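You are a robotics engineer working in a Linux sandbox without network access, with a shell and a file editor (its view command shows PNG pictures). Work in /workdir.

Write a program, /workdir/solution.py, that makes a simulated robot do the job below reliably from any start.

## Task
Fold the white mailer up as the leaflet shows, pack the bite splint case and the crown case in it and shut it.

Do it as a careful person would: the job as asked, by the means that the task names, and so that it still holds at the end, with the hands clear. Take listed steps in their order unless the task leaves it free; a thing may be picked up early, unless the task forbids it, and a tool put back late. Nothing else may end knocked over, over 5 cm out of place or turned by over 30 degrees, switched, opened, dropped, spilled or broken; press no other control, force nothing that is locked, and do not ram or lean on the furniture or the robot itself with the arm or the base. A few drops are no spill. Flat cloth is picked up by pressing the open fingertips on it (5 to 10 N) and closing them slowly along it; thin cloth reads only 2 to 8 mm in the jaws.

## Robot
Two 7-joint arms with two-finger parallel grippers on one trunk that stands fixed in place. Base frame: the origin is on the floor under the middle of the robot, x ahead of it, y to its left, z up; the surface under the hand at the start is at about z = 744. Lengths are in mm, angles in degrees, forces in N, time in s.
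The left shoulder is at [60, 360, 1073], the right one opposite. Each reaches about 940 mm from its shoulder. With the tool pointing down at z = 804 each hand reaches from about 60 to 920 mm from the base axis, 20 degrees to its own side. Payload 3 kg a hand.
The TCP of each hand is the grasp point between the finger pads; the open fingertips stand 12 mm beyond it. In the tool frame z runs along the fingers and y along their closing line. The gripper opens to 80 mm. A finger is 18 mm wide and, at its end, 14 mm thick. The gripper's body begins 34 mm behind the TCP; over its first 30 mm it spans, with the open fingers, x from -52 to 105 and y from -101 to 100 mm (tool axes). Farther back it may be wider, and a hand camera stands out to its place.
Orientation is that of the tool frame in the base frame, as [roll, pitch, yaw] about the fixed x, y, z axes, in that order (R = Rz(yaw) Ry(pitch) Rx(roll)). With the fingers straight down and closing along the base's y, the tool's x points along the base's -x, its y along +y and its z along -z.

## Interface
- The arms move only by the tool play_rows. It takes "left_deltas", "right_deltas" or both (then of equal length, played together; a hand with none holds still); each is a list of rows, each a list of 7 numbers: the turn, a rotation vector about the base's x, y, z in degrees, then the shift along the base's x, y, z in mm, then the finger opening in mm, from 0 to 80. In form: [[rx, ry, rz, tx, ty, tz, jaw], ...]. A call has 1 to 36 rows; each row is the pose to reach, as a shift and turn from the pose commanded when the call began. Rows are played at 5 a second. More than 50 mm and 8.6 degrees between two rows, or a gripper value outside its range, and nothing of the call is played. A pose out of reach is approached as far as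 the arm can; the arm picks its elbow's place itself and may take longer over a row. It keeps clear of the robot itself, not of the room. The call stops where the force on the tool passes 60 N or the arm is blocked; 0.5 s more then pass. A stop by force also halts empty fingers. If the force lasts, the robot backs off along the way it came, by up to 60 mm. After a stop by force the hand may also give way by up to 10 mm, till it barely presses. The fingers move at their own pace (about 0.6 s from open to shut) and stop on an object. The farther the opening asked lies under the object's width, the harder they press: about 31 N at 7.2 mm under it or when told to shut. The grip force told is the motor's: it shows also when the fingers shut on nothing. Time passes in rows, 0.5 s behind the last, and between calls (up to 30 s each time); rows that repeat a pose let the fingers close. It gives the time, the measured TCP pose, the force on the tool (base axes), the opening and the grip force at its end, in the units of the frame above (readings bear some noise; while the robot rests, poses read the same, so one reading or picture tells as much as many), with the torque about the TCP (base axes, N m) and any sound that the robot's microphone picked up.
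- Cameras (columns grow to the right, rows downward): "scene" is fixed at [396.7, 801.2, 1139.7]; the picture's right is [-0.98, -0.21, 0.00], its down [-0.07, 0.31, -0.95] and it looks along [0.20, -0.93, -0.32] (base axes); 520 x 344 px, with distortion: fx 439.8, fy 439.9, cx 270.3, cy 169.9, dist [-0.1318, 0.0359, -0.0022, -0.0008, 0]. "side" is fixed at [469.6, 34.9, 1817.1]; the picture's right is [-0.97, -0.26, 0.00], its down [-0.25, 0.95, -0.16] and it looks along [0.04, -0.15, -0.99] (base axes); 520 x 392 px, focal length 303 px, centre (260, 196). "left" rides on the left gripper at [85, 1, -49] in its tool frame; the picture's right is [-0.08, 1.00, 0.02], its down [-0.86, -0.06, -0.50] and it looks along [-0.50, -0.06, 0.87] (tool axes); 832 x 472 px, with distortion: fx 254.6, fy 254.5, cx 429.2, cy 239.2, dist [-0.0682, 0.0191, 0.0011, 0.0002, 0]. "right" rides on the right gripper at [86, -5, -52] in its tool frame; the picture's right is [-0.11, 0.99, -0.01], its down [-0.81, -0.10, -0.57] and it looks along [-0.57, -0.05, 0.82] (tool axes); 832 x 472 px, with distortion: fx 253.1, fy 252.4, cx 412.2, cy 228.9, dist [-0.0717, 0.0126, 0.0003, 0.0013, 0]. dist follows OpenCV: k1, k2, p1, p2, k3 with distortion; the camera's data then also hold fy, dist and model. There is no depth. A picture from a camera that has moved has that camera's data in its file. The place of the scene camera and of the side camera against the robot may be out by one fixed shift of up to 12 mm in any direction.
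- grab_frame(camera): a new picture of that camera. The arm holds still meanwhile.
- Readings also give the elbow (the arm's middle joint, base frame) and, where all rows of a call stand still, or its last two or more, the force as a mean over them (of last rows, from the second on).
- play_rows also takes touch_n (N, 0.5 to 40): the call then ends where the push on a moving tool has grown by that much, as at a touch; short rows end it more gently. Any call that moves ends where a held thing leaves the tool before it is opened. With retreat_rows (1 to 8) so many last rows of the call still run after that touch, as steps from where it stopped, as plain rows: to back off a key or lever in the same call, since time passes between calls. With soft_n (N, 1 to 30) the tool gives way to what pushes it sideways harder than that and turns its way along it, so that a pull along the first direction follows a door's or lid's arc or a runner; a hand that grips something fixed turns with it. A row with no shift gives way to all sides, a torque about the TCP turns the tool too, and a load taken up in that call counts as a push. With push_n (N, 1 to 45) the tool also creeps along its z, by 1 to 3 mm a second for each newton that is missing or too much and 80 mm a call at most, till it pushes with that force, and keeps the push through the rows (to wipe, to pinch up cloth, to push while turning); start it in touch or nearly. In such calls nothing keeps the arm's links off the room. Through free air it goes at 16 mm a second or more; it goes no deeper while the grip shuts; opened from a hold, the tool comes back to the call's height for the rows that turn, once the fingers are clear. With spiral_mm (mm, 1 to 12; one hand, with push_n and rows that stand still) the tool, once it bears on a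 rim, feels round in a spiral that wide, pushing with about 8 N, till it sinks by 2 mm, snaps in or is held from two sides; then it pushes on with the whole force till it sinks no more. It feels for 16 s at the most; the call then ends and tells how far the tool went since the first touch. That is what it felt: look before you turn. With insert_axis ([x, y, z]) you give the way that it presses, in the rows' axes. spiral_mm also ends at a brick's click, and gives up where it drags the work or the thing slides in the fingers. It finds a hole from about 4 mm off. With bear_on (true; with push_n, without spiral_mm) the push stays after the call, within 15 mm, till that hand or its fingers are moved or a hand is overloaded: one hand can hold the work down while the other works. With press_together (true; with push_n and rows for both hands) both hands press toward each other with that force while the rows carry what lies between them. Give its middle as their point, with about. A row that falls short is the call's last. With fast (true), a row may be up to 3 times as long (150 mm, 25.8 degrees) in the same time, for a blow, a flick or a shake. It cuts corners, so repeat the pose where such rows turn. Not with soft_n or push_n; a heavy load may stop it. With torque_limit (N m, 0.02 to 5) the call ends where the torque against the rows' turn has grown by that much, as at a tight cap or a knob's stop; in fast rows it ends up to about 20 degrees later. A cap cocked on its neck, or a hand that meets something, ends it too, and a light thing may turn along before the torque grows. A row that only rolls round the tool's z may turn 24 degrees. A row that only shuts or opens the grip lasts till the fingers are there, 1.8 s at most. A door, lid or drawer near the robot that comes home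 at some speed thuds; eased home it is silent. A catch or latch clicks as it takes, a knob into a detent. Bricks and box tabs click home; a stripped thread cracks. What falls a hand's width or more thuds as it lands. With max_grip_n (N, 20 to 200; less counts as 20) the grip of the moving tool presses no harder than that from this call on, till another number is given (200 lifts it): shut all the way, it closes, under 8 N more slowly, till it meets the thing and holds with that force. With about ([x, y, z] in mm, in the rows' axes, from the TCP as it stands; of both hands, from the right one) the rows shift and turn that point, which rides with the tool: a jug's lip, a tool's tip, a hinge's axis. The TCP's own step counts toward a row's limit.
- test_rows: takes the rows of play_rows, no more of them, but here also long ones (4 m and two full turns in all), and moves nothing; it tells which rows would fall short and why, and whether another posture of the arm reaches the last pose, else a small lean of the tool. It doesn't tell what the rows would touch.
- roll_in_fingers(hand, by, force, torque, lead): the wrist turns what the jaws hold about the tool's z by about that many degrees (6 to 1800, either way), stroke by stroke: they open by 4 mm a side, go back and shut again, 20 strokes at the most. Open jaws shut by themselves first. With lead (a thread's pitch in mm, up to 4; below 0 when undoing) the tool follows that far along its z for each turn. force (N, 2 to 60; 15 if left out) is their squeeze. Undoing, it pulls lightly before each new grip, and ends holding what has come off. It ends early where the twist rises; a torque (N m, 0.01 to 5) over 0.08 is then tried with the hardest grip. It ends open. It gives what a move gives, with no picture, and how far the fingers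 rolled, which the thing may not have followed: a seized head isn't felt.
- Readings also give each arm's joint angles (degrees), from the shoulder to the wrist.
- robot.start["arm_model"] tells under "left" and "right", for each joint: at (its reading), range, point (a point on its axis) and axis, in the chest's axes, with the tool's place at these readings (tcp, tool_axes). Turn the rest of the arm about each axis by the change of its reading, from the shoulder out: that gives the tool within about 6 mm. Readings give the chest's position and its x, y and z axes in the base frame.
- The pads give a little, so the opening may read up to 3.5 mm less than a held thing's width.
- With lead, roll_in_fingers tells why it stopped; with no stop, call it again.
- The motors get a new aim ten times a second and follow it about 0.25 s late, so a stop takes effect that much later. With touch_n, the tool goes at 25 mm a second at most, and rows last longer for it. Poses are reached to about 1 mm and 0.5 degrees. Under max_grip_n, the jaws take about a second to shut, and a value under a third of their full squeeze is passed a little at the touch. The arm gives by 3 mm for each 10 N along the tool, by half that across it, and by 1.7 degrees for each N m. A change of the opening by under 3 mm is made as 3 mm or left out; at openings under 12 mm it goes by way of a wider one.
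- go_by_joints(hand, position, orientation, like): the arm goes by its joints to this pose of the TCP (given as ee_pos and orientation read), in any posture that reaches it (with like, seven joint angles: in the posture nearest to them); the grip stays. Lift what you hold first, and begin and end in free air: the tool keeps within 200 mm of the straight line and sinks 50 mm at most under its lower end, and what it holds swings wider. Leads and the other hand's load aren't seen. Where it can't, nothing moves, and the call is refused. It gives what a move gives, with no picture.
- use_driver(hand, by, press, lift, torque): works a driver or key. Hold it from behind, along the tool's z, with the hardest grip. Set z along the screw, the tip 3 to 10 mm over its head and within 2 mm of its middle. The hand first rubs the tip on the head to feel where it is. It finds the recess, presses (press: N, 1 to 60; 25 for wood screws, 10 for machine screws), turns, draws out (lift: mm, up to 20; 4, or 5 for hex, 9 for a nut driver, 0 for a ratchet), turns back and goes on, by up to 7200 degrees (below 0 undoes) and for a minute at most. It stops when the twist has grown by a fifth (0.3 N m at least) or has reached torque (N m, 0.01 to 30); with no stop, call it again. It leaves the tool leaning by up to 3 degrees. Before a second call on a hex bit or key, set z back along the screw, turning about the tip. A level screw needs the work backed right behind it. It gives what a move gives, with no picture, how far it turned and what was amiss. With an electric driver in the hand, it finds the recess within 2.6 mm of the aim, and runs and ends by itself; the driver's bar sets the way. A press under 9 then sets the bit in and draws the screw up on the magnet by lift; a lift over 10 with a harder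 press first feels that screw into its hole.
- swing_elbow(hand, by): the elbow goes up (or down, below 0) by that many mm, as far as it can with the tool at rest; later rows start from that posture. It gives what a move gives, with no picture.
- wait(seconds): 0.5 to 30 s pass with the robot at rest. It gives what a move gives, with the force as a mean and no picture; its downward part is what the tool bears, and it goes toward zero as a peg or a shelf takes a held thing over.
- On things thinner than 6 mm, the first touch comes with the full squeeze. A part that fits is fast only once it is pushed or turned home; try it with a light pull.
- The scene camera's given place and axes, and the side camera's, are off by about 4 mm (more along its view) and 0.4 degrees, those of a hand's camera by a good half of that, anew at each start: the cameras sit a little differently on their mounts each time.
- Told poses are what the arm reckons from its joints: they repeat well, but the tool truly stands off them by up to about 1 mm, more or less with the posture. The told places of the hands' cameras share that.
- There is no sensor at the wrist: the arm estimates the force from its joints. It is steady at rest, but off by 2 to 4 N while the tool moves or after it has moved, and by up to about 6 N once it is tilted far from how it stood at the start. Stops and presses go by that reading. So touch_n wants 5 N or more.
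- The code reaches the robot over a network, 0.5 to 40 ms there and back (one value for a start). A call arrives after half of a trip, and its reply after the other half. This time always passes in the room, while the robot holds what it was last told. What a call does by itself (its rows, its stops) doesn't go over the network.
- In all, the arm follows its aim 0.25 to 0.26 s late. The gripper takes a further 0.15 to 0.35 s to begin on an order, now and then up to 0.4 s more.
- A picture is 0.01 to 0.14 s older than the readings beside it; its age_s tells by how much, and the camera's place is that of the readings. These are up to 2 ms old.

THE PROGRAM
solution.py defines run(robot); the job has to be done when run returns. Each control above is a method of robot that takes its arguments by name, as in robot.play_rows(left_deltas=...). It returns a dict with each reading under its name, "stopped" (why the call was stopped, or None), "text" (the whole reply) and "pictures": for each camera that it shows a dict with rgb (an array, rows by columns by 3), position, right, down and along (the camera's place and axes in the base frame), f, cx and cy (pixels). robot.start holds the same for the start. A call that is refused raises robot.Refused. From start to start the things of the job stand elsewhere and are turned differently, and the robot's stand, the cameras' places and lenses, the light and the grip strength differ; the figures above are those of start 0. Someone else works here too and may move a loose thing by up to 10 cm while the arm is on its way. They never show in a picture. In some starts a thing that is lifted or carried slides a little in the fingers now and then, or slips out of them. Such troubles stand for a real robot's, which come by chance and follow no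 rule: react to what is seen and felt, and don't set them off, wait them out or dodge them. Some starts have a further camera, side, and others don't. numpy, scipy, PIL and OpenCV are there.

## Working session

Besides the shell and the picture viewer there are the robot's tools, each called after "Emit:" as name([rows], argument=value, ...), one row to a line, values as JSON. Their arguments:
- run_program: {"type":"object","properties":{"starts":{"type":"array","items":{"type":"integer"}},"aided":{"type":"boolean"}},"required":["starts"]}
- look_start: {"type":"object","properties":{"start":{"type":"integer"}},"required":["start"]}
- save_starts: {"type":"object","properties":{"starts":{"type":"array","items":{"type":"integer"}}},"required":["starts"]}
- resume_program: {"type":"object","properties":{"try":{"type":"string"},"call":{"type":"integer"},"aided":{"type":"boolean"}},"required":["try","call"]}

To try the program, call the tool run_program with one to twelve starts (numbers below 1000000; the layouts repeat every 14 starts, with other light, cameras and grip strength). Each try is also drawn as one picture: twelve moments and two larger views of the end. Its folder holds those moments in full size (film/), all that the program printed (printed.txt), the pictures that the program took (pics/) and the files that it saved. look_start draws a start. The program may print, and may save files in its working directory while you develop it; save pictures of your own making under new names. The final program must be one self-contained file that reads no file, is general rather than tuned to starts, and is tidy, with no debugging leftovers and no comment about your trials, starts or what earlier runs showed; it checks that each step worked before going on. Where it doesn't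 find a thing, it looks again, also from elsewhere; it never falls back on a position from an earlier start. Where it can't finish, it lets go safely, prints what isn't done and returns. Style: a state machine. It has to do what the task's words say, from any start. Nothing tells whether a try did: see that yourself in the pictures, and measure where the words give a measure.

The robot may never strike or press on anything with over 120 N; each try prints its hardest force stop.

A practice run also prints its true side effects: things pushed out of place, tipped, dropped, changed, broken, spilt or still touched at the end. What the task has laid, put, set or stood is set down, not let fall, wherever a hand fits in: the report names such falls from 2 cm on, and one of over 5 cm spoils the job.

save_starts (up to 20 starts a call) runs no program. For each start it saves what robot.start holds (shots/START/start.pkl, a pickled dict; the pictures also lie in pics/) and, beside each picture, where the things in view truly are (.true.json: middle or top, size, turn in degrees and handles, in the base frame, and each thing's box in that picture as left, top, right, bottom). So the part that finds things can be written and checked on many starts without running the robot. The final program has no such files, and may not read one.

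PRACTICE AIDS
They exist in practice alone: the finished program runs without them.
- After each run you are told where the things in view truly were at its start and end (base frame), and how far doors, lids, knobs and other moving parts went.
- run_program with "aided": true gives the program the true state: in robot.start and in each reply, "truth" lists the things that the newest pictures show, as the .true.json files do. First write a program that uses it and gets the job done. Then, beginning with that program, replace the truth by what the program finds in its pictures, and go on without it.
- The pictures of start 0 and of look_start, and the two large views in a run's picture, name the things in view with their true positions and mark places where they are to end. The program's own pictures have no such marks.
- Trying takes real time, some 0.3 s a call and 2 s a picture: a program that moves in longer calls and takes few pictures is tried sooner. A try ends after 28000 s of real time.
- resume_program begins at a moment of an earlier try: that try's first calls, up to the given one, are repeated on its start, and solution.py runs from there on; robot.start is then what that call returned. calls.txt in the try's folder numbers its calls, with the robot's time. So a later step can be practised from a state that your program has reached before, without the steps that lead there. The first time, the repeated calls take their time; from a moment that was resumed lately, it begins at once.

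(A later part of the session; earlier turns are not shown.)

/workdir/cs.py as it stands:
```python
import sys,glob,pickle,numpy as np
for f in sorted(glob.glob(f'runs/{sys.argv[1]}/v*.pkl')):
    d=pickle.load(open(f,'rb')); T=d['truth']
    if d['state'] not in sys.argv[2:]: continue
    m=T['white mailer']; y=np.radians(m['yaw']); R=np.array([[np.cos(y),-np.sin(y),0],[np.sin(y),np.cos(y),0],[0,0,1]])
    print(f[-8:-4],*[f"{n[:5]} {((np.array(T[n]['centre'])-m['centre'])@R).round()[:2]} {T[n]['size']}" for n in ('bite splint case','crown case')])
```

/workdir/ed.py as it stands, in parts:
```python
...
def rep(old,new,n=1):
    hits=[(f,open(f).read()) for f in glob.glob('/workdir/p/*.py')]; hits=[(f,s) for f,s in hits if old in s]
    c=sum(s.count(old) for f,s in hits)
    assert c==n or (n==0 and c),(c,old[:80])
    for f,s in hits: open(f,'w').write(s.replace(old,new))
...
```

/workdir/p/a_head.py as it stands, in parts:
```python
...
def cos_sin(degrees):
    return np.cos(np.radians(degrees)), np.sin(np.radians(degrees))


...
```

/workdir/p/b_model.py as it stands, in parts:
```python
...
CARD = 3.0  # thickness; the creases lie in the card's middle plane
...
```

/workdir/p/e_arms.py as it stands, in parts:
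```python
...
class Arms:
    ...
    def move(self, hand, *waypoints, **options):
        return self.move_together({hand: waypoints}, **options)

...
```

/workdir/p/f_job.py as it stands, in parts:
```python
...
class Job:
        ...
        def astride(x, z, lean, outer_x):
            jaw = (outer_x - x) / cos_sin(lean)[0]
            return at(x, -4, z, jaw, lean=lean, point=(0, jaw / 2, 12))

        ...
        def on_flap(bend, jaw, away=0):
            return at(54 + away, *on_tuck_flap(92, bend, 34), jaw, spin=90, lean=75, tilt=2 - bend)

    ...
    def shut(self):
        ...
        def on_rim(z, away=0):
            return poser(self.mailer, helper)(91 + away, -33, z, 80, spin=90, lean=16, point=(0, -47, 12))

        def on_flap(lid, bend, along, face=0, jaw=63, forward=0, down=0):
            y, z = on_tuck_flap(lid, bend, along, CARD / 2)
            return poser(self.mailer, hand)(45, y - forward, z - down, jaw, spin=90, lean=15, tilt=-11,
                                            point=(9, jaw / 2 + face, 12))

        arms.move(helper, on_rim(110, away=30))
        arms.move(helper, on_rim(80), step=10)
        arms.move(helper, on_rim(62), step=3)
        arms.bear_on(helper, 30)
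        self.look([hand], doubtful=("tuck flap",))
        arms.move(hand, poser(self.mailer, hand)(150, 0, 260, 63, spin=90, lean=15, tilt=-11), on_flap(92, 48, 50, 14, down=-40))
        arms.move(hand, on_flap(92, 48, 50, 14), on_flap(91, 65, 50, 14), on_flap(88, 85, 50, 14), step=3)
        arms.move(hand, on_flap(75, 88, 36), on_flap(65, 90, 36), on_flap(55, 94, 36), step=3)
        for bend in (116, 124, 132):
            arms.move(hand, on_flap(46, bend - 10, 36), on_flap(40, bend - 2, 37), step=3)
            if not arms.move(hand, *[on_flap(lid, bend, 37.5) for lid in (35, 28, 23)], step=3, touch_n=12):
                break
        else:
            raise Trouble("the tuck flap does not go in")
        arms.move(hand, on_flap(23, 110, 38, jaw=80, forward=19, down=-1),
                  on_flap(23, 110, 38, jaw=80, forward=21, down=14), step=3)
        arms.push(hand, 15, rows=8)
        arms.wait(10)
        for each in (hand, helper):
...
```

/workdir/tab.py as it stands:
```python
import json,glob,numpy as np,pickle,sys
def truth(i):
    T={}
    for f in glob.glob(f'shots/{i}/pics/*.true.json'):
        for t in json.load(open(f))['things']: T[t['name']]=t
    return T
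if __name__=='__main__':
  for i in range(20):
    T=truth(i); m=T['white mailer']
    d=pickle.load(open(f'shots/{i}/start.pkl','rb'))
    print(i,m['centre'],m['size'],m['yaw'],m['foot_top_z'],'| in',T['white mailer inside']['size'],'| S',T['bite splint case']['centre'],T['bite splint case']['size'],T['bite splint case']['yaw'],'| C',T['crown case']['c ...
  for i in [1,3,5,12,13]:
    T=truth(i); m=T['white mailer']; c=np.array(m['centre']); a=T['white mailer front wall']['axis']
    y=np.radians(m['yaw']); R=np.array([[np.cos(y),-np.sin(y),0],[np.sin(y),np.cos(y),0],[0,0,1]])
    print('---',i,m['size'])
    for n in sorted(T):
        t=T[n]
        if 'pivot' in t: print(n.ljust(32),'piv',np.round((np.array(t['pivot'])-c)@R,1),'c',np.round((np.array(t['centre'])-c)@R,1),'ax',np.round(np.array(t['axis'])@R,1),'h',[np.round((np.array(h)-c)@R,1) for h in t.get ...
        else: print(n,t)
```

```bash
cd /workdir && ls; cat vt.py | head -60; grep -h "plan" runs/05[0-5]*/log.txt | cut -c1-110 | head -50
```

```text
L
__pycache__
add1.py
add2.py
cam.py
cs.py
e1.py
e10.py
e2.py
e3.py
e4.py
e5.py
e6.py
e7.py
e8.py
e9.py
ed.py
geo.py
lg
looks.py
mk
mont.py
old
over.py
p
pics
runs
shots
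solution.py
src
start0
t.py
t2.py
tab.py
tab2.py
tr
ts
v
vt.py
import pickle,time,sys,glob
exec(''.join(open(f).read() for f in sorted(glob.glob('p/[a-f]_*.py'))))
from tab import truth
np.set_printoptions(precision=1,suppress=True,linewidth=200)
def startviews(i):
    d=pickle.load(open(f'shots/{i}/start.pkl','rb')); cor={h:np.zeros(7) for h in HANDS}
    V=[View(d['pictures'][h],h,(np.array(d[h+'_ee_pos']),Rotation.from_euler('xyz',d[h+'_orientation'],degrees=True).as_matrix()),cor) for h in HANDS]
    for v in V: v.rgb=np.asarray(d['pictures'][v.hand]['rgb'])
    return V
import geo
def load(run,n):
    d=pickle.load(open(glob.glob(f'runs/{run}*/v{n:03d}.pkl')[0],'rb')); p=d['p']; p['rgb']=cv2.imdecode(p['rgb'],1); v=View(p,d['hand'],d['pose'],d['cor']); v.rgb=p['rgb']; v.d=d; v.M=d['M'] and Mailer(*d['M']); return v
def show(ims,cols=2,sc=.7): geo.save([cv2.resize(x,(int(832*sc),int(472*sc)),interpolation=cv2.INTER_AREA) for x in ims],cols,'v/a.png')
def trueM(v):
    T=v.d['truth']; m=T['white mailer']; A=dict(v.M.angles)
    for k in PANELS:
        n='white mailer '+k.replace('wing','lid wing')
        if n in v.d['fresh']: A[k]=T[n]['now']
    return Mailer(np.array(m['centre'],float)-[0,0,1.5],m['yaw'],A)
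def draw(v,M,panels=None,z=2,box=None,reach=6):
    c=v.project(M.to_base([0,0,50])); im=cv2.resize(v.rgb,None,fx=z,fy=z,interpolation=cv2.INTER_CUBIC)
    P=lambda q: tuple(np.int32((q+.5)*z).tolist())
    for pn,(*_,co) in PANELS.items():
        for q in v.project(M.to_base(M.rims([pn],6))): cv2.circle(im,P(q),1,(0,0,255),-1)
    if panels:
        for q in match_edges(M,v,panels,reach)[1]: cv2.circle(im,P(q),2,(255,0,0),-1)
    x0=int(np.clip(c[0]*z-416,0,832*z-832)); y0=int(np.clip(c[1]*z-236,0,472*z-472)); return im[y0:y0+472,x0:x0+832]
  plan 102 590,30,738 from 574,277,738 -147 @-3.8,2.5,-2.8 y0.3 {'crown': '776,-176'}
  plan 82 590,30,738 from 574,277,738 -147 @-3.9,2.4,-2.8 y0.3 {}
  plan 30 590,30,735 from 588,32,735 -90 @0.5,4.0,0.4 y0.2 {}
  plan 151 590,30,749 from 615,46,749 -156 @1.6,0.4,-0.8 y-0.3 {}
  plan 154 590,30,748 from 579,50,748 -111 @-1.7,4.2,0.5 y0.0 {}
  plan 30 590,30,749 from 597,30,749 -90 @-0.4,-2.6,-0.5 y-0.6 {}
  plan 70 590,0,743 from 650,-108,743 -149 @-0.1,2.2,1.3 y0.1 {'crown': '664,288'}
  plan 50 590,0,743 from 650,-108,743 -149 @-0.3,2.1,1.3 y0.0 {}
  plan 0 590,0,745 from 591,2,745 -91 @1.7,-0.5,-0.3 y0.5 {}
  plan 85 590,0,753 from 598,162,753 -69 @0.4,2.5,-4.1 y-0.5 {'crown': '808,-192'}
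  plan 65 590,0,753 from 598,162,753 -69 @0.3,2.4,-4.1 y-0.5 {}
  plan 15 590,0,749 from 589,1,749 -90 @-0.3,3.1,-0.2 y-0.3 {}
  plan 102 590,30,738 from 574,277,738 -147 @-3.7,2.6,-2.7 y0.3 {'crown': '776,-176'}
  plan 82 590,30,738 from 574,277,738 -147 @-4.1,2.3,-2.7 y0.2 {}
  plan 30 590,30,735 from 582,32,735 -91 @0.6,3.9,0.6 y-0.4 {}
  plan 70 590,0,743 from 650,-108,743 -149 @-0.2,2.2,1.2 y0.1 {'crown': '664,288'}
  plan 50 590,0,743 from 650,-108,743 -149 @-0.3,2.1,1.2 y0.0 {}
  plan 0 590,0,744 from 592,1,744 -90 @1.4,-0.0,0.3 y0.5 {}
  plan 120 590,0,739 from 750,206,739 61 @-0.3,1.6,-0.5 y0.5 {'bite ': '808,-240'}
  plan 100 590,0,739 from 750,206,739 61 @-0.3,1.7,-0.5 y0.5 {}
  plan 50 590,0,740 from 613,-50,740 1 @-1.8,0.2,-0.3 y0.1 {}
  plan 50 590,0,740 from 584,-66,740 -17 @-2.0,-1.0,-1.1 y0.1 {}
  plan 50 590,0,739 from 580,-63,739 -19 @-2.8,-1.3,-0.7 y0.0 {}
  plan 0 590,0,740 from 591,-0,740 -90 @-0.1,-2.3,-1.3 y0.1 {}
  plan 70 590,0,739 from 589,-105,739 -119 @-2.2,-0.1,-1.9 y0.5 {'bite ': '632,-384'}
  plan 50 590,0,739 from 589,-105,739 -119 @-2.4,-0.1,-1.9 y0.5 {}
  plan 0 590,0,737 from 584,-2,737 -91 @-2.5,0.5,0.5 y-0.0 {}
  plan 100 590,30,730 from 571,-100,730 -109 @2.7,-0.1,0.4 y0.5 {'bite ': '776,256'}
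  plan 80 590,30,730 from 571,-99,730 -109 @2.8,-0.3,0.4 y0.5 {}
  plan 30 590,30,731 from 591,33,731 -90 @3.4,-0.6,0.1 y0.1 {}
  plan 120 590,0,739 from 749,206,739 61 @-0.3,1.6,-0.5 y0.5 {'bite ': '808,-240'}
  plan 100 590,0,739 from 750,206,739 61 @-0.2,1.7,-0.5 y0.5 {}
  plan 50 590,0,740 from 613,-50,740 1 @-1.7,-0.6,-0.1 y0.1 {}
  plan 0 590,0,740 from 592,-0,740 -90 @-0.2,-2.1,-1.2 y0.2 {}
  plan 100 590,-30,738 from 554,-99,738 -128 @-1.8,0.4,-3.0 y0.3 {'bite ': '808,192'}
  plan 80 590,-30,738 from 554,-99,738 -128 @-1.6,0.5,-3.0 y0.3 {}
  plan 30 590,-30,735 from 591,-28,735 -91 @0.6,0.9,-0.6 y-0.4 {}
  plan 70 590,0,731 from 639,128,731 -154 @-0.4,-3.0,-0.0 y-0.1 {'bite ': '632,-304'}
  plan 50 590,0,731 from 639,128,731 -154 @-0.4,-3.0,-0.0 y-0.1 {}
  plan 0 590,0,731 from 591,-2,731 -90 @-2.5,-0.1,-0.3 y0.3 {}
  plan 181 590,-60,737 from 643,-117,737 159 @0.4,0.3,2.2 y0.1 {'bite ': '792,160'}
  plan 161 590,-60,737 from 643,-117,737 159 @0.2,0.3,2.2 y0.2 {}
  plan 70 590,0,740 from 600,-63,740 -162 @0.6,0.8,-0.1 y-0.4 {'bite ': '440,-304'}
```

```bash
cd /workdir && ./ts 415 478 055_start6 | cut -c1-190
```

```text
415 crease_tuck_flap:1287 |l -53.5,27.8,178.7 F -8,-2,2 w2.9 |r 84.1,-33.2,34.7 F -1,-0,13 w9.4 | tuck=83 Lw=95 Rw=96 @-1.5,2.2,-0.3 y0.0
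416 crease_tuck_flap:1288 |l -53.5,27.3,178.4 F -6,-2,2 w2.9 |r 84.3,-32.8,34.6 F -0,-0,15 w9.4 | tuck=83 Lw=95 Rw=96 @-0.5,2.2,-0.3 y0.0
417 crease_tuck_flap:1291 |l -53.7,36.1,196.7 F -8,-2,-0 w2.9 |r 84.3,-32.7,34.6 F -1,-2,15 w9.4 | tuck=49 Lw=95 Rw=96 @-0.5,2.2,-0.3 y0.0
418 crease_tuck_flap:1292 |l -53.7,35.8,196.9 F -8,-2,0 w15.8 |r 84.2,-32.7,34.6 F 0,-2,14 w9.4 | tuck=47 Lw=95 Rw=96 @-0.5,2.2,-0.3 y0.0
419 crease_tuck_flap:1293 |l -153.6,35.9,197.0 F -6,-0,-0 w15.8 |r 84.2,-32.7,34.5 F -1,-1,16 w9.4 | tuck=47 Lw=95 Rw=96 @-1.5,2.2,-0.3 y0.0
420 stand_aside:1270 |l -269.8,-20.4,220.4 F -1,0,-2 w15.8 |r 84.3,-32.7,34.5 F -2,-2,14 w9.4 | Rw=96 @-1.5,2.2,-0.3 y0.0
421 stand_aside:1271 |l -270.2,-20.3,220.8 F -3,2,-2 w15.8 |r 84.4,-32.7,34.5 F -1,-1,16 w9.4 | Rw=96 @-1.5,2.2,-0.3 y0.0
422 stand_aside:1271 |r 84.4,-32.7,34.5 F -2,-0,14 w9.6 | Rw=96 @-0.5,2.2,-0.3 y0.0
423 let_side_wall_go:1231 |r 85.0,-33.7,34.4 F -1,1,3 w9.4 | Rw=96 @-0.4,1.2,-0.3 y0.0
424 let_side_wall_go:1232 |r 84.9,-33.7,34.4 F 0,-0,-0 w24.5 | Rw=96 @-0.4,1.2,-0.3 y0.0
425 let_side_wall_go:1233 |r 85.3,-49.4,85.4 F 0,-1,-1 w24.5 | tuck=47 Rw=96 @-0.4,1.2,-0.3 y0.0
426 let_side_wall_go:1234 |r 180.6,-81.2,128.3 F -1,-0,2 w24.5 | tuck=47 Lw=95 Rw=96 @-0.4,1.2,-0.3 y0.0
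427 stand_aside:1270 |r 271.0,-20.9,218.5 F -1,-2,2 w24.5 | Lw=95 Rw=96 @-0.4,1.2,-0.3 y0.0
== shut call 427 t947
look 432 moved 0.5,0.4 0.2 L 1955 @-0.9,0.8,-0.3 y-0.2 tuck=47 Lw=95 Rw=96
433 shut:1313 |r 121.1,-79.9,110.4 F 0,-0,1 w79.7 | tuck=47 Lw=95 Rw=96 @-0.9,0.8,-0.3 y-0.2
434 shut:1314 |r 91.6,-81.1,79.9 F 1,0,2 w79.7 | tuck=47 Rw=96 @-0.9,0.8,-0.3 y-0.2
435 shut:1315 |r 91.1,-80.1,64.4 F -1,-3,7 w79.7 | tuck=47 Rw=96 @-0.9,0.8,-0.3 y-0.2
436 shut:1316 |r 89.1,-78.3,62.6 F 6,-11,30 w79.0 | tuck=47 Rw=96 @-1.9,1.8,-0.3 y-0.2
look 438 moved -0.6,1.0 0.4 L 890 @-1.3,0.8,-0.3 y-0.6 tuck=47 Rw=96
439 shut:1318 |l -36.2,71.4,260.7 F -3,1,1 w62.9 |r 89.1,-79.6,62.5 F 3,-10,30 w79.2 | tuck=47 Lw=95 Rw=96 @-1.3,0.8,-0.3 y-0.6
440 shut:1319 |l -36.9,47.7,189.7 F -4,1,4 w62.9 |r 89.1,-79.5,62.5 F 4,-9,29 w79.2 | lid=5 tuck=80 Lw=95 Rw=96 @-1.3,0.8,-0.3 y-0.6
441 shut:1320 |l -36.9,-3.8,141.7 F -5,-2,5 w62.9 |r 89.1,-79.4,62.5 F 4,-9,30 w79.2 | lid=35 tuck=93 Lw=95 Rw=96 @-1.3,0.8,-0.3 y-0.6
442 shut:1322 |l -36.6,-7.7,110.3 F -3,-1,5 w63.4 |r 88.2,-78.6,62.5 F 2,-5,29 w79.4 | lid=36 tuck=109 Lw=95 Rw=96 @-1.3,2.8,-0.3 y-0.6
NOTE 443 shut:1323 stopped in row 6 (left hand): the force on the tool changed by as much as was asked
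443 shut:1323 |l -36.6,-7.4,108.7 F 0,-3,7 w63.4 |r 88.2,-78.5,62.5 F 2,-5,29 w79.4 | lid=38 tuck=110 Lw=95 Rw=96 @-1.3,2.8,-0.3 y-0.6
444 shut:1322 |l -36.9,-2.0,113.5 F -5,-6,17 w63.8 |r 88.2,-78.5,62.5 F 2,-4,29 w79.7 | lid=37 tuck=107 Lw=95 Rw=96 @-1.3,2.8,-0.3 y-0.6
NOTE 445 shut:1323 stopped in row 4 (left hand): the force on the tool changed by as much as was asked
445 shut:1323 |l -37.0,-1.8,113.7 F -5,-5,8 w63.1 |r 88.1,-78.4,62.4 F 5,-7,32 w79.4 | lid=35 tuck=108 Lw=95 Rw=96 @-1.3,2.8,-0.3 y-0.6
446 shut:1322 |l -36.2,3.2,112.9 F -7,-8,21 w63.6 |r 87.6,-77.9,62.3 F 3,-1,28 w79.7 | lid=39 tuck=107 Lw=95 Rw=96 @-1.3,4.8,-0.3 y-1.6
NOTE 447 shut:1323 stopped in row 4 (left hand): the force on the tool changed by as much as was asked
447 shut:1323 |l -35.9,2.4,114.3 F -4,-4,9 w63.1 |r 87.1,-77.6,62.1 F 1,-2,29 w79.7 | lid=34 tuck=108 Lw=95 Rw=96 @-1.3,5.8,-0.3 y-1.6
shut: the tuck flap does not go in
448 withdraw:796 |l -36.0,2.1,114.8 F -1,-0,3 w63.1 |r 87.1,-77.6,62.1 F 1,-3,30 w79.7 | lid=32 tuck=107 Lw=95 Rw=96 @-1.3,5.8,-0.3 y-1.6
449 withdraw:798 |l -36.7,2.2,115.5 F -2,-1,4 w75.1 |r 87.1,-77.6,62.1 F 1,-2,29 w79.7 | lid=32 tuck=72 Lw=95 Rw=96 @-1.3,5.8,-0.3 y-1.6
450 withdraw:799 |l -60.8,-17.9,198.0 F -2,3,0 w75.1 |r 87.1,-77.6,62.1 F 1,-3,30 w79.7 | lid=20 tuck=62 Lw=95 Rw=96 @-1.3,5.8,-0.3 y-1.6
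451 withdraw:800 |l -60.7,-17.5,270.0 F -4,-1,-0 w75.1 |r 87.1,-77.6,62.1 F 1,-2,29 w79.7 | lid=20 tuck=62 Lw=95 Rw=96 @-1.3,5.8,-0.3 y-1.6
452 withdraw:796 |r 88.3,-78.6,63.5 F -1,5,13 w79.9 | lid=20 tuck=62 Lw=95 Rw=96 @-1.3,5.8,0.7 y-2.6 TILT1
453 withdraw:798 |r 88.3,-78.6,63.6 F -1,4,13 w79.9 | lid=20 tuck=62 Lw=95 Rw=96 @-1.3,5.8,0.7 y-2.6 TILT1
454 withdraw:799 |r 113.8,-84.8,143.1 F -0,-1,-1 w79.7 | lid=20 tuck=62 Lw=95 Rw=96 @1.7,3.8,-0.3 y-3.6
455 withdraw:800 |r 113.6,-85.1,268.9 F -0,0,1 w79.7 | lid=20 tuck=62 Lw=95 Rw=96 @1.7,3.8,-0.3 y-3.6
== shut call 455 t998
look 458 moved 3.1,3.0 -2.9 L 1575 @-1.4,0.8,-0.3 y-0.7 lid=20 tuck=62 Lw=95 Rw=96
459 shut:1313 |r 120.9,-80.3,110.4 F 1,0,1 w79.7 | lid=20 tuck=62 Lw=95 Rw=96 @-1.4,0.8,-0.3 y-0.7
460 shut:1314 |r 90.9,-80.4,79.7 F 2,-1,3 w79.7 | lid=20 tuck=62 Lw=95 Rw=96 @-1.4,0.8,-0.3 y-0.7
461 shut:1315 |r 90.8,-79.7,64.3 F 2,-2,5 w79.7 | lid=20 tuck=62 Rw=96 @-1.4,0.8,-0.3 y-0.7
462 shut:1316 |r 89.0,-78.5,62.3 F 5,-8,28 w79.2 | lid=20 tuck=62 Rw=96 @-2.5,1.7,-0.3 y0.3
look 464 moved -0.2,1.0 0.2 L 810 @-2.3,0.8,-0.3 y0.1 lid=20 tuck=62 Rw=96
465 shut:1318 |l -36.6,71.0,261.4 F -3,0,-0 w63.1 |r 88.7,-79.3,62.2 F 5,-6,28 w79.2 | lid=20 tuck=62 Lw=95 Rw=96 @-2.3,0.8,-0.3 y0.1
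466 shut:1319 |l -36.4,48.1,189.7 F -4,2,2 w63.1 |r 88.5,-79.3,62.3 F 6,-6,28 w79.2 | lid=20 tuck=62 Lw=95 Rw=96 @-2.3,0.8,-0.3 y0.1
467 shut:1320 |l -36.4,-0.3,151.1 F -4,7,18 w62.4 |r 89.0,-79.5,61.1 F 6,-11,27 w79.9 | lid=44 tuck=59 Lw=95 Rw=96 @-2.3,0.8,-0.3 y0.1
468 shut:1322 |l -35.9,-8.7,108.5 F -4,-1,2 w63.4 |r 85.4,-76.1,61.5 F 2,-3,34 w79.9 | lid=64 tuck=83 Lw=95 Rw=96 @-2.8,8.7,-0.3 y-3.9
469 shut:1323 |l -36.3,-13.5,78.6 F -2,-2,4 w63.6 |r 86.0,-76.2,61.8 F -0,-3,31 w79.9 | lid=78 tuck=82 Lw=95 Rw=96 @-2.8,9.7,-0.3 y-3.9
470 shut:1327 |l -36.9,-29.3,66.4 F -4,0,5 w79.7 |r 85.9,-76.2,61.8 F -0,-3,31 w79.9 | lid=82 tuck=62 Lw=95 Rw=96 @-2.8,9.7,-0.3 y-3.9
471 shut:1329 |l -35.0,-26.7,62.0 F -8,-4,14 w79.4 |r 85.9,-76.2,61.8 F -0,-3,30 w79.9 | lid=86 tuck=49 Lw=95 Rw=96 @-2.8,9.7,-0.3 y-3.9
472 shut:1330 |l -35.0,-26.8,61.6 F -7,-4,13 w79.4 |r 86.0,-76.2,61.7 F -0,-3,31 w79.9 | lid=87 tuck=47 Lw=95 Rw=96 @-2.9,10.7,-0.3 y-3.9
473 shut:1332 |l -38.0,-30.0,69.0 F -5,1,-0 w79.7 |r 85.9,-76.1,61.7 F 0,-3,31 w79.9 | lid=80 tuck=49 Lw=95 Rw=96 @-2.9,10.7,-0.3 y-3.9
474 shut:1333 |l -38.3,-29.7,129.1 F -3,2,-0 w79.7 |r 85.9,-76.1,61.7 F -1,-3,30 w79.9 | lid=54 tuck=54 Lw=95 Rw=96 @-2.9,10.7,-0.3 y-3.9
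476 shut:1332 |r 90.4,-82.3,64.5 F -1,0,3 w79.7 | lid=54 tuck=54 Lw=95 Rw=95 @2.3,8.0,-0.3 y-6.9
477 shut:1333 |r 90.4,-82.9,124.7 F -0,1,-0 w79.7 | lid=54 tuck=54 Lw=95 Rw=95 @2.3,8.0,-0.3 y-6.9
== inspect call 478 t1051
```

```bash
cd /workdir && for r in 055_start1 055_start7 054_start0 054_start2; do echo $r; grep -A22 "== shut" runs/$r/trace.txt | grep -E "shut:13(19|2[0-9])|shut:131[0-9] \|l" | sed -E 's/ e-?[0-9]+,[0-9]+ j-?[0-9]+,-?[0-9]+//g' | cut -c1-170; done; ls runs/055_start6 runs/055_start6/film | head -80 | tr '\n' ' '; python cs.py 055_start6 shut
```

```text
055_start1
  452 shut:1318 |l -35.7,70.4,261.4 F -1,-2,2 w62.8 |r 88.6,-79.5,62.5 F 5,-12,28 w79.2 | tuck=48 Lw=96 Rw=96 Rt=94 Ri=86 @-0.9,0.1,-0.9 y-0.8
  453 shut:1319 |l -36.3,47.2,189.5 F -1,-2,4 w62.8 |r 88.5,-79.3,62.6 F 5,-11,28 w79.2 | lid=5 tuck=81 Lw=96 Rw=96 Rt=94 Ri=86 @-0.9,0.1,-0.9 y-0.8
  454 shut:1320 |l -36.8,-4.3,142.8 F -2,-3,4 w62.8 |r 88.5,-79.2,62.5 F 6,-11,28 w79.2 | lid=36 tuck=90 Lw=96 Rw=96 Li=88 Rt=94 Ri=86 @-0.9,0.1,-0.9 y-0.8
  455 shut:1322 |l -36.8,-8.9,108.5 F -3,-5,4 w63.2 |r 88.2,-79.1,62.5 F 6,-11,29 w79.2 | lid=52 tuck=113 Lw=96 Rw=96 Li=88 Rt=94 Ri=86 @-1.0,1.1,-0.9 y-0.8
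  456 shut:1323 |l -36.6,-14.5,77.7 F -2,-4,4 w63.2 |r 88.2,-79.0,62.5 F 5,-10,28 w79.2 | lid=70 tuck=114 Lw=96 Rw=96 Li=88 Rt=94 @-1.0,1.1,-0.9 y-0.8
  457 shut:1327 |l -35.7,-29.3,67.2 F -0,-5,5 w79.6 |r 88.2,-79.1,62.4 F 6,-10,29 w79.2 | lid=81 tuck=97 Lw=96 Rw=96 Li=88 Rt=94 @-1.0,1.1,-0.9 y-0.8
  458 shut:1329 |l -34.8,-27.8,58.4 F -3,-10,12 w79.6 |r 88.1,-79.0,62.4 F 6,-9,29 w79.2 | lid=92 tuck=88 Lw=96 Li=88 Rt=94 @-1.0,1.1,-0.9 y-0.8
055_start7
  431 shut:1318 |l -36.8,71.6,261.2 F -2,-2,-4 w62.9 |r 88.8,-79.3,61.9 F 4,-4,30 w79.0 | tuck=47 Lw=96 Rw=95 Rt=86 Ri=93 @-1.1,-1.2,-0.4 y-0.7
  432 shut:1319 |l -37.0,47.9,190.5 F 0,-1,1 w62.9 |r 88.7,-79.2,61.9 F 4,-4,30 w79.0 | lid=5 tuck=79 Lw=96 Rw=95 Lt=87 Rt=86 Ri=93 @-1.1,-0.2,-0.4 y-0.7
  433 shut:1320 |l -37.1,-4.0,142.2 F -4,-2,0 w63.1 |r 88.7,-79.1,61.9 F 4,-3,30 w79.0 | lid=35 tuck=93 Lw=96 Rw=95 Lt=87 Li=92 Rt=86 Ri=93 @-2.1,-0.2,-0.4 y-0.7
  434 shut:1322 |l -37.2,-8.0,109.0 F -0,-4,1 w63.4 |r 88.3,-78.8,61.9 F 3,-2,30 w79.4 | lid=51 tuck=114 Lw=96 Rw=95 Lt=87 Li=92 Rt=86 Ri=93 @-2.1,0.8,-0.4 y-0.7
  435 shut:1323 |l -36.9,-12.6,79.2 F 1,-4,3 w63.4 |r 87.9,-78.2,61.8 F 4,-2,31 w79.6 | lid=66 tuck=112 Lw=96 Rw=95 Lt=87 Li=92 Rt=86 @-2.0,2.8,-0.4 y-1.7
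  436 shut:1327 |l -37.4,-28.9,66.5 F -3,-2,0 w80.0 |r 87.5,-78.1,61.8 F 3,-2,31 w79.6 | lid=80 tuck=98 Lw=96 Rw=95 Lt=87 Li=92 Rt=86 @-3.1,0.9,-0.4 y-0.7
  437 shut:1329 |l -33.9,-25.4,56.8 F -7,-7,13 w79.4 |r 87.6,-77.9,61.8 F 3,-0,30 w79.8 | lid=92 tuck=88 Lw=96 Lt=87 Li=92 Rt=86 @-2.0,1.8,-0.4 y-0.7
054_start0
  422 shut:1310 |l -27.4,48.1,189.5 F -0,-1,4 w63.5 |r 88.5,-79.7,62.4 F 7,-6,28 w79.0 | lid=6 tuck=79 Lw=91 Rw=95 Rt=86 Ri=93 @-0.9,0.4,0.3 y0.1
  423 shut:1311 |l -27.2,-3.9,141.6 F -2,-3,6 w63.5 |r 88.4,-79.6,62.4 F 7,-6,28 w79.0 | lid=36 tuck=92 Lw=91 Rw=95 Rt=86 Ri=93 @-0.9,1.4,0.3 y0.1
  424 shut:1313 |l -27.3,-9.3,107.9 F -1,-5,6 w63.8 |r 87.8,-79.1,62.4 F 4,-4,30 w79.0 | lid=53 tuck=110 Lw=91 Rw=95 Rt=86 Ri=93 @-0.9,2.4,0.3 y-0.9
  425 shut:1314 |l -27.5,-13.5,78.0 F 0,-4,4 w63.8 |r 87.4,-78.9,62.3 F 3,-3,29 w79.2 | lid=68 tuck=110 Lw=91 Rw=95 Rt=86 @-0.9,3.4,0.3 y-0.9
  426 shut:1318 |l -27.3,-29.2,66.5 F -2,-2,6 w80.0 |r 87.3,-78.8,62.3 F 3,-3,30 w79.2 | lid=82 tuck=97 Lw=91 Rw=95 Rt=86 @-1.9,2.4,0.3 y0.1
  427 shut:1320 |l -25.2,-27.1,58.2 F -5,-5,12 w79.5 |r 87.2,-78.7,62.3 F 3,-2,29 w79.5 | lid=92 tuck=88 Lw=91 Rw=95 Rt=86 @-1.9,3.4,0.3 y-0.9
  428 shut:1321 |l -25.1,-26.6,58.2 F -4,-4,12 w79.8 |r 87.2,-78.6,62.3 F 3,-2,29 w79.5 | lid=92 tuck=88 Lw=91 Rw=95 Rt=86 @-1.9,3.4,0.3 y-0.9
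  429 shut:1323 |l -24.4,-28.3,65.4 F -1,-2,1 w80.0 |r 87.2,-78.5,62.3 F 4,-3,30 w79.2 | lid=92 tuck=88 Lw=91 Rw=95 Rt=86 @-1.9,3.4,0.3 y-0.9
  430 shut:1324 |l -25.2,-28.2,125.2 F -0,-1,1 w80.0 |r 87.3,-78.6,62.3 F 4,-2,29 w79.5 | lid=92 tuck=88 Lw=91 Rw=95 Rt=86 Ri=93 @-1.9,3.4,0.3 y-0.9
  432 shut:1323 |r 89.3,-83.6,66.1 F 2,-1,-1 w79.5 | lid=92 tuck=88 Lw=91 Rw=95 Rt=86 Ri=93 @0.1,1.4,0.3 y-1.9
  433 shut:1324 |r 90.0,-83.1,126.5 F 0,-1,0 w79.5 | lid=92 tuck=88 Lw=91 Rw=95 Rt=86 Ri=93 @0.1,1.4,0.3 y-1.9
054_start2
  424 shut:1310 |l -26.2,47.5,189.8 F -1,0,2 w62.6 |r 88.6,-79.5,62.2 F 6,-15,29 w78.7 | lid=4 tuck=81 Lw=96 Rw=96 @-0.2,0.4,0.2 y0.2
  425 shut:1311 |l -26.3,-4.8,141.7 F -1,0,4 w62.6 |r 88.6,-79.4,62.3 F 6,-15,29 w78.8 | lid=36 tuck=91 Lw=96 Rw=96 @-0.2,0.4,0.2 y0.2
  426 shut:1313 |l -26.5,-9.1,108.9 F -1,-2,4 w62.9 |r 88.5,-79.3,62.3 F 6,-14,29 w78.8 | lid=51 tuck=112 Lw=96 Rw=96 @-0.2,0.4,0.2 y0.2
  427 shut:1314 |l -26.2,-12.8,82.2 F -2,-3,8 w62.9 |r 87.6,-78.1,62.4 F 4,-11,30 w79.1 | lid=62 tuck=114 Lw=96 Rw=96 @-1.2,1.4,0.2 y0.2
  428 shut:1318 |l -26.4,-29.4,66.8 F -2,1,5 w79.7 |r 87.6,-78.0,62.4 F 4,-12,30 w79.1 | lid=80 tuck=98 Lw=96 Rw=96 @-1.2,1.4,0.2 y0.2
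  429 shut:1320 |l -24.3,-27.1,57.4 F -5,-6,12 w79.4 |r 87.6,-78.0,62.4 F 4,-11,30 w79.1 | lid=92 tuck=88 Lw=96 Rw=96 @-1.2,1.4,0.2 y0.2
  430 shut:1321 |l -24.3,-26.8,57.3 F -5,-5,11 w79.5 |r 87.6,-77.7,62.4 F 3,-10,29 w79.2 | lid=92 tuck=88 Lw=96 Rw=96 @-1.2,2.4,0.2 y0.2
  431 shut:1323 |l -24.8,-27.9,64.9 F 0,-0,-0 w79.7 |r 87.6,-77.6,62.4 F 4,-10,30 w79.2 | lid=92 tuck=88 Lw=96 Rw=96 @-1.2,2.4,0.2 y0.2
  432 shut:1324 |l -24.6,-27.6,125.0 F 0,-1,-2 w79.7 |r 87.6,-77.6,62.4 F 3,-10,29 w79.2 | lid=92 tuck=88 Lw=96 Rw=96 @-1.2,2.4,0.2 y0.2
  434 shut:1323 |r 88.9,-82.9,65.3 F -2,-0,-1 w79.7 | lid=92 tuck=88 Lw=96 Rw=96 @-1.2,1.4,0.2 y-0.8
runs/055_start6: calls.txt film film.png log.txt pics printed.txt s000.pkl s006.pkl s020.pkl s026.pkl s036.pkl s042.pkl s062.pkl s139.pkl s175.pkl s221.pkl s259.pkl s305.pkl s334.pkl s357.pkl s360.pkl s380.pkl s400.pkl s403.pkl s427.pkl s455.pkl s478.pkl s493.pkl s508.pkl s523.pkl solution.py trace.txt v002.pkl v003.pkl v005.pkl v006.pkl v008.pkl v010.pkl v012.pkl v022.pkl v023.pkl v025.pkl v026.pkl v028.pkl v029.pkl v038.pkl v039.pkl v041.pkl v042.pkl v055.pkl v056.pkl v058.pkl v059.pkl v061.pkl v062.pkl v066.pkl v067.pkl v084.pkl v085.pkl v102.pkl v103.pkl v120.pkl v121.pkl v138.pkl v139.pkl v141.pkl v142.pkl v158.pkl v174.pkl v175.pkl v177.pkl v178.pkl v192.pkl v204.pkl v215.pkl v223.pkl v257.pkl v263.pkl v264.pkl v431 bite  [-33.   0.] [84.0, 58.0, 22.0] crown [28. -3.] [48.0, 48.0, 18.0]
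v432 bite  [-33.   0.] [84.0, 58.0, 22.0] crown [28. -3.] [48.0, 48.0, 18.0]
v438 bite  [-33.   0.] [84.0, 58.0, 22.0] crown [29. -2.] [48.0, 48.0, 18.0]
v457 bite  [-33.   1.] [84.0, 58.0, 22.0] crown [28. -1.] [48.0, 48.0, 18.0]
v458 bite  [-33.   1.] [84.0, 58.0, 22.0] crown [28. -1.] [48.0, 48.0, 18.0]
v464 bite  [-33.   1.] [84.0, 58.0, 22.0] crown [28. -2.] [48.0, 48.0, 18.0]
```

```bash
cd /workdir && cat p/b_model.py; ls runs/055_start6/film; grep -E "^ +(44[0-7]) " runs/055_start6/trace.txt | cut -c1-60 | head -3
```

```text
# ---------------------------------------------------------------- the mailer

CARD = 3.0  # thickness; the creases lie in the card's middle plane


def cutting_pattern():
    """name: (parent panel, point on the crease, crease direction, corners when flat)."""
    def both_halves(half):
        return half + [(-x, y) for x, y in reversed(half)]

    panels = {
        "floor": (None, None, None, both_halves([(88.3, -56.5), (88.3, 56.5)])),
        "front wall": ("floor", (0, -56.5), -X, both_halves([(85, -119.3), (85, -56.5)])),
        "back wall": ("floor", (0, 56.5), X, both_halves([(85, 56.5), (85, 119.3)])),
        "lid": ("back wall", (0, 119.3), X, both_halves([(77, 119.3), (77, 229.1)])),
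        "tuck flap": ("lid", (0, 229.1), X, both_halves([(71.5, 229.1), (71.5, 266), (65.5, 278.5), (53, 284.5)])),
    }
    ear = [(85, 59.5), (136, 59.5), (136, 102), (112, 116), (85, 118)]
    wing = [(77, 121.5), (95, 127.5), (114, 145), (129.5, 168), (129.5, 203), (77, 222)]
    tabbed = [(158.2, -53), (218.5, -50.5), (218.5, -40), (221.2, -39), (221.2, -20), (218.5, -19)]
    for hand, s in SIDE.items():
        for name, parent, corners in (
                ("outer wall", "floor", [(88.3, -57), (151.3, -57), (151.3, 57), (88.3, 57)]),
                ("wall top", f"{hand} outer wall", [(151.3, -53), (158.2, -53), (158.2, 53), (151.3, 53)]),
                ("inner wall", f"{hand} wall top", tabbed + [(x, -y) for x, y in reversed(tabbed)]),
                ("front ear", "front wall", [(x, -y) for x, y in reversed(ear)]),
                ("back ear", "back wall", ear),
                ("wing", "lid", wing)):
            panels[f"{hand} {name}"] = (parent, (s * corners[0][0], 0), -s * Y,
                                        [(s * x, y) for x, y in corners][::s])
    return panels


PANELS = cutting_pattern()
BLANK = np.array([(x, y, 0) for *_, corners in PANELS.values() for x, y in corners])


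class Mailer:
    """Where the mailer is believed to be, and how far each crease is bent."""

    def __init__(self, origin, yaw, angles=()):
        self.origin, self.yaw, self.angles = np.array(origin, float), yaw, dict(angles)

    @property
    def axes(self):
        return turn(Z, self.yaw)

    def to_base(self, points):
        return self.origin + np.asarray(points, float) @ self.axes.T

    def from_base(self, points):
        return (points - self.origin) @ self.axes

    def bent(self, panel, angle):
        return Mailer(self.origin, self.yaw, {**self.angles, panel: angle})

    def lies_flat(self, panel):
        return panel == "floor" or not self.angles.get(panel) and self.lies_flat(PANELS[panel][0])

    def folded(self, panel, flat_points, z=CARD / 2):
        """Carry points of the flat pattern along with their panel; gives the mailer's frame."""
        points = np.column_stack([flat_points, np.full(len(flat_points), z)])
        while panel != "floor":
            parent, crease, direction, _ = PANELS[panel]
            pivot = np.array([*crease, CARD / 2])
            points = pivot + (points - pivot) @ turn(direction, self.angles.get(panel, 0)).T
            panel = parent
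        return points

    def rims(self, panels, spacing, out=0.0, along=0.0, z=CARD / 2):
        """Points spaced along the panels' edges, moved out of the panel and along the edge."""
        points = []
        for panel in panels:
            corners, flat = np.array(PANELS[panel][3]), []
            for a, b in zip(corners, np.roll(corners, -1, axis=0)):
                count, way = round(np.linalg.norm(b - a) / spacing), unit(b - a)
                shift = along * way + out * np.array([way[1], -way[0]])
                flat += [a + (b - a) * (k + 0.5) / count + shift for k in range(count)]
            points.append(self.folded(panel, np.reshape(flat, (-1, 2)), z))
        return np.vstack(points)


00_0s.png
01_53s.png
02_100s.png
03_130s.png
04_188s.png
05_273s.png
06_388s.png
07_545s.png
08_753s.png
09_881s.png
10_1030s.png
11_1143s.png
  440 shut:1319 |l -36.9,47.7,189.7 F -4,1,4 w62.9 e263,1338
  441 shut:1320 |l -36.9,-3.8,141.7 F -5,-2,5 w62.9 e255,133
  442 shut:1322 |l -36.6,-7.7,110.3 F -3,-1,5 w63.4 e250,132
```

View /workdir/runs/055_start6/film.png

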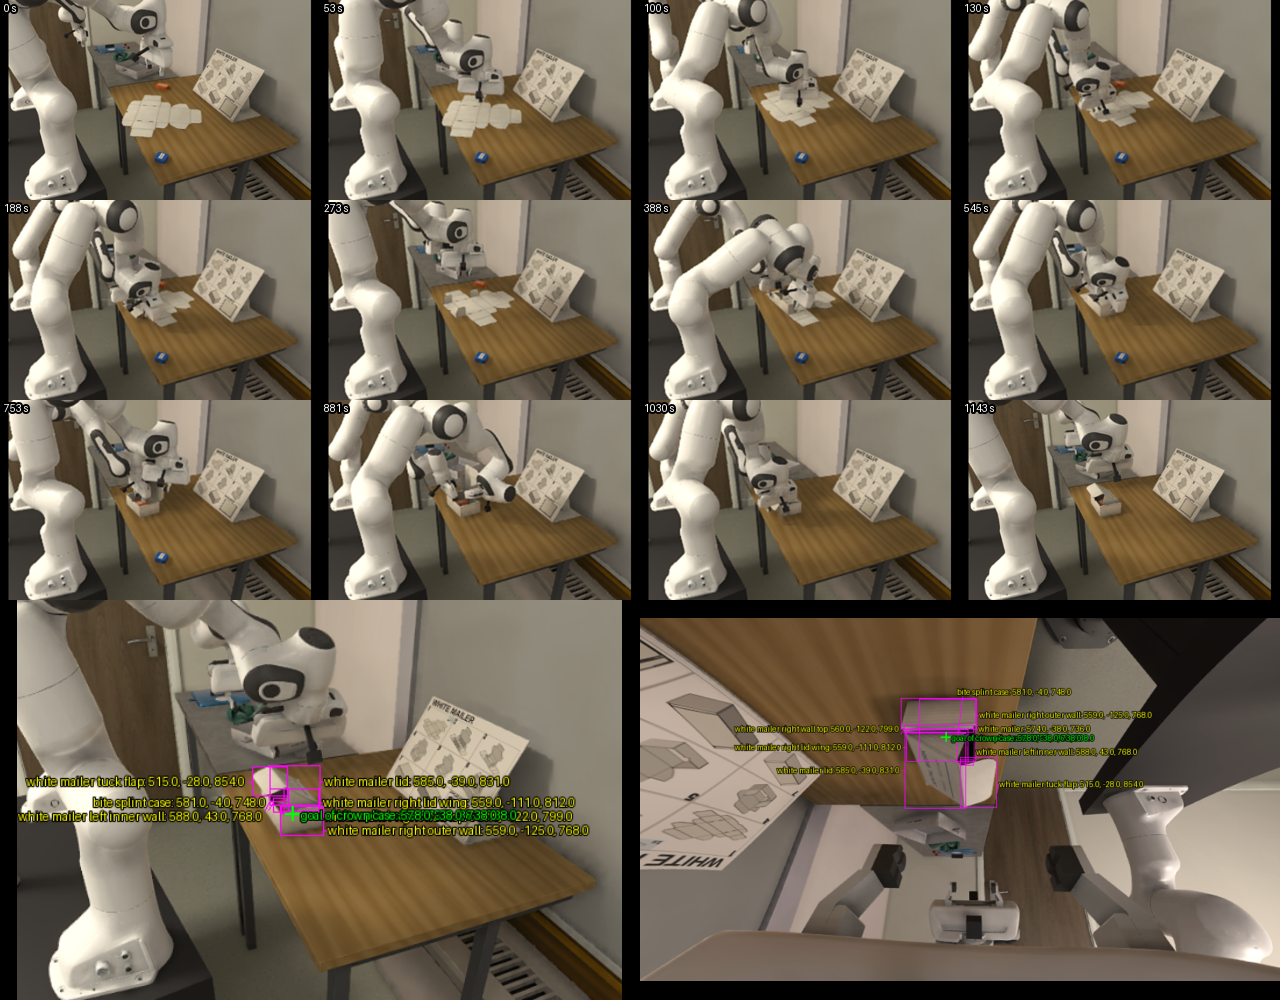

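```bash
cd /workdir && cat ed.py && cat > /tmp/e.py <<'EOF'
from ed import *
rep('''        arms.move(helper, on_rim(110, away=30))''','''        def astride(lid, bend, along=37):
            return on_flap(lid, bend, along, jaw=(along + CARD) * cos_sin(bend)[1] / cos_sin(lid + 11)[1])

        arms.move(helper, on_rim(110, away=30))''')
rep('''def on_flap(lid, bend, along, face=0, jaw=63,''','''def on_flap(lid, bend, along, face=0, jaw=44,''')
rep('''(150, 0, 260, 63, spin=90''','''(150, 0, 260, 44, spin=90''')
rep('''on_flap(65, 90, 36), on_flap(55, 94, 36), step=3)''','''on_flap(65, 90, 36), astride(55, 94), step=3)''')
rep('''on_flap(46, bend - 10, 36), on_flap(40, bend - 2, 37), step=3)''','''astride(46, bend - 10), astride(40, bend - 2), step=3)''')
rep('''[on_flap(lid, bend, 37.5) for lid in (35, 28, 23)]''','''[astride(lid, bend) for lid in (35, 31, 27, 23)]''')
EOF
PYTHONPATH=. python /tmp/e.py && ./mk resume=055_start6:427
```

```text
import glob
def rep(old,new,n=1):
    hits=[(f,open(f).read()) for f in glob.glob('/workdir/p/*.py')]; hits=[(f,s) for f,s in hits if old in s]
    c=sum(s.count(old) for f,s in hits)
    assert c==n or (n==0 and c),(c,old[:80])
    for f,s in hits: open(f,'w').write(s.replace(old,new))
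def between(a,b,new):
    hits=[(f,s) for f in glob.glob('/workdir/p/[a-y]*.py') for s in [open(f).read()] if a in s]; assert len(hits)==1 and hits[0][1].count(a)==1,a
    f,s=hits[0]; i=s.index(a); j=s.index(b,i+1); open(f,'w').write(s[:i]+new+s[j:])
```

Emit:
resume_program(try="055_start6", call=427, aided=true)

```text
start 6: the program ran to its end; ended at 1018 s after 32 calls; force stops 0; side effects: none; picture: runs/056_start6/film.png
truly, at the start (base frame, mm): white mailer middle [555.0, -98.0, 736.0], turned -128.0 degrees; bite splint case middle [805.0, 145.0, 745.0], turned 122.0 degrees; white mailer inside top [559.0, -101.0, 738.0], turned -128.0 degrees; crown case middle [419.0, -453.0, 744.0], turned -146.0 degrees; white mailer right inner wall middle [439.0, -247.0, 736.0], turned to 0.0 degrees (shut 90.0, open 0.0); white mailer right wall top middle [460.0, -220.0, 736.0], turned to 0.0 degrees (shut 90.0, open 0.0); white mailer right back ear middle [556.0, -238.0, 736.0], turned to 0.0 degrees (shut 90.0, open 0.0); white mailer right outer wall middle [481.0, -192.0, 736.0], turned to -0.0 degrees (shut 90.0, open 0.0); white mailer right lid wing middle [631.0, -285.0, 736.0], turned to 0.0 degrees (shut 90.0, open 0.0); white mailer right front ear middle [419.0, -131.0, 736.0], turned to -0.0 degrees (shut 90.0, open 0.0); white mailer back wall middle [625.0, -153.0, 736.0], turned to -0.0 degrees (shut 90.0, open 0.0); white mailer lid middle [693.0, -206.0, 736.0], turned to -0.0 degrees (shut 90.0, open 0.0); white mailer front wall middle [487.0, -44.0, 736.0], turned to 0.0 degrees (shut 90.0, open 0.0); white mailer tuck flap middle [758.0, -257.0, 736.0], turned to -0.0 degrees (shut 90.0, open 0.0); white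 mailer left back ear middle [692.0, -65.0, 736.0], turned to 0.0 degrees (shut 90.0, open 0.0); white mailer left lid wing middle [755.0, -127.0, 736.0], turned to 0.0 degrees (shut 90.0, open 0.0)
truly, at the end (base frame, mm): white mailer middle [564.0, -34.0, 736.0], turned -93.0 degrees; bite splint case middle [566.0, 0.0, 748.0], turned 178.0 degrees; white mailer inside top [568.0, -34.0, 738.0], turned -93.0 degrees; crown case middle [561.0, -62.0, 747.0], turned -92.0 degrees; white mailer left wall top middle [568.0, 52.0, 799.0], turned to 89.0 degrees (shut 90.0, open 0.0); white mailer right wall top middle [560.0, -119.0, 799.0], turned to 89.0 degrees (shut 90.0, open 0.0); white mailer left front ear middle [536.0, 53.0, 766.0], turned to 89.5 degrees (shut 90.0, open 0.0); white mailer right front ear middle [528.0, -117.0, 766.0], turned to 89.5 degrees (shut 90.0, open 0.0); white mailer right outer wall middle [560.0, -122.0, 768.0], turned to 89.6 degrees (shut 90.0, open 0.0); white mailer left outer wall middle [568.0, 55.0, 768.0], turned to 89.6 degrees (shut 90.0, open 0.0); white mailer left lid wing middle [569.0, 41.0, 774.0], turned to 95.1 degrees (shut 90.0, open 0.0); white mailer right lid wing middle [562.0, -108.0, 774.0], turned to 95.5 degrees (shut 90.0, open 0.0); white mailer left inner wall middle [568.0, 48.0, 768.0], turned to 90.3 degrees (shut 90.0, open 0.0); white mailer right inner wall middle [560.0, -115.0, 768.0], turned to 90.3 degrees (shut 90.0, open 0.0); white mailer right back ear middle [591.0, -120.0, 766.0], turned to 89.5 degrees (shut 90.0, open 0.0); white mailer left back ear middle [599.0, 50.0, 766.0], turned to 89.5 degrees (shut 90.0, open 0.0)
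truly, parts that move: white mailer right inner wall turns from 90 (shut) to 0 (open) degrees: 0 at the start, 0 to 135.6 on the way, 90.3 at the end; white mailer right wall top turns from 90 (shut) to 0 (open) degrees: 0 at the start, 0 to 90.9 on the way, 89 at the end; white mailer right back ear turns from 90 (shut) to 0 (open) degrees: 0 at the start, 0 to 158.8 on the way, 89.5 at the end; white mailer right outer wall turns from 90 (shut) to 0 (open) degrees: -0 at the start, -0 to 90.5 on the way, 89.6 at the end; white mailer right lid wing turns from 90 (shut) to 0 (open) degrees: 0 at the start, -0.6 to 160.9 on the way, 95.5 at the end; white mailer right front ear turns from 90 (shut) to 0 (open) degrees: -0 at the start, -0 to 159 on the way, 89.5 at the end; white mailer back wall turns from 90 (shut) to 0 (open) degrees: -0 at the start, -0 to 90.9 on the way, 90.9 at the end; white mailer lid turns from 90 (shut) to 0 (open) degrees: -0 at the start, -5.5 to 91.5 on the way, 91.5 at the end
```

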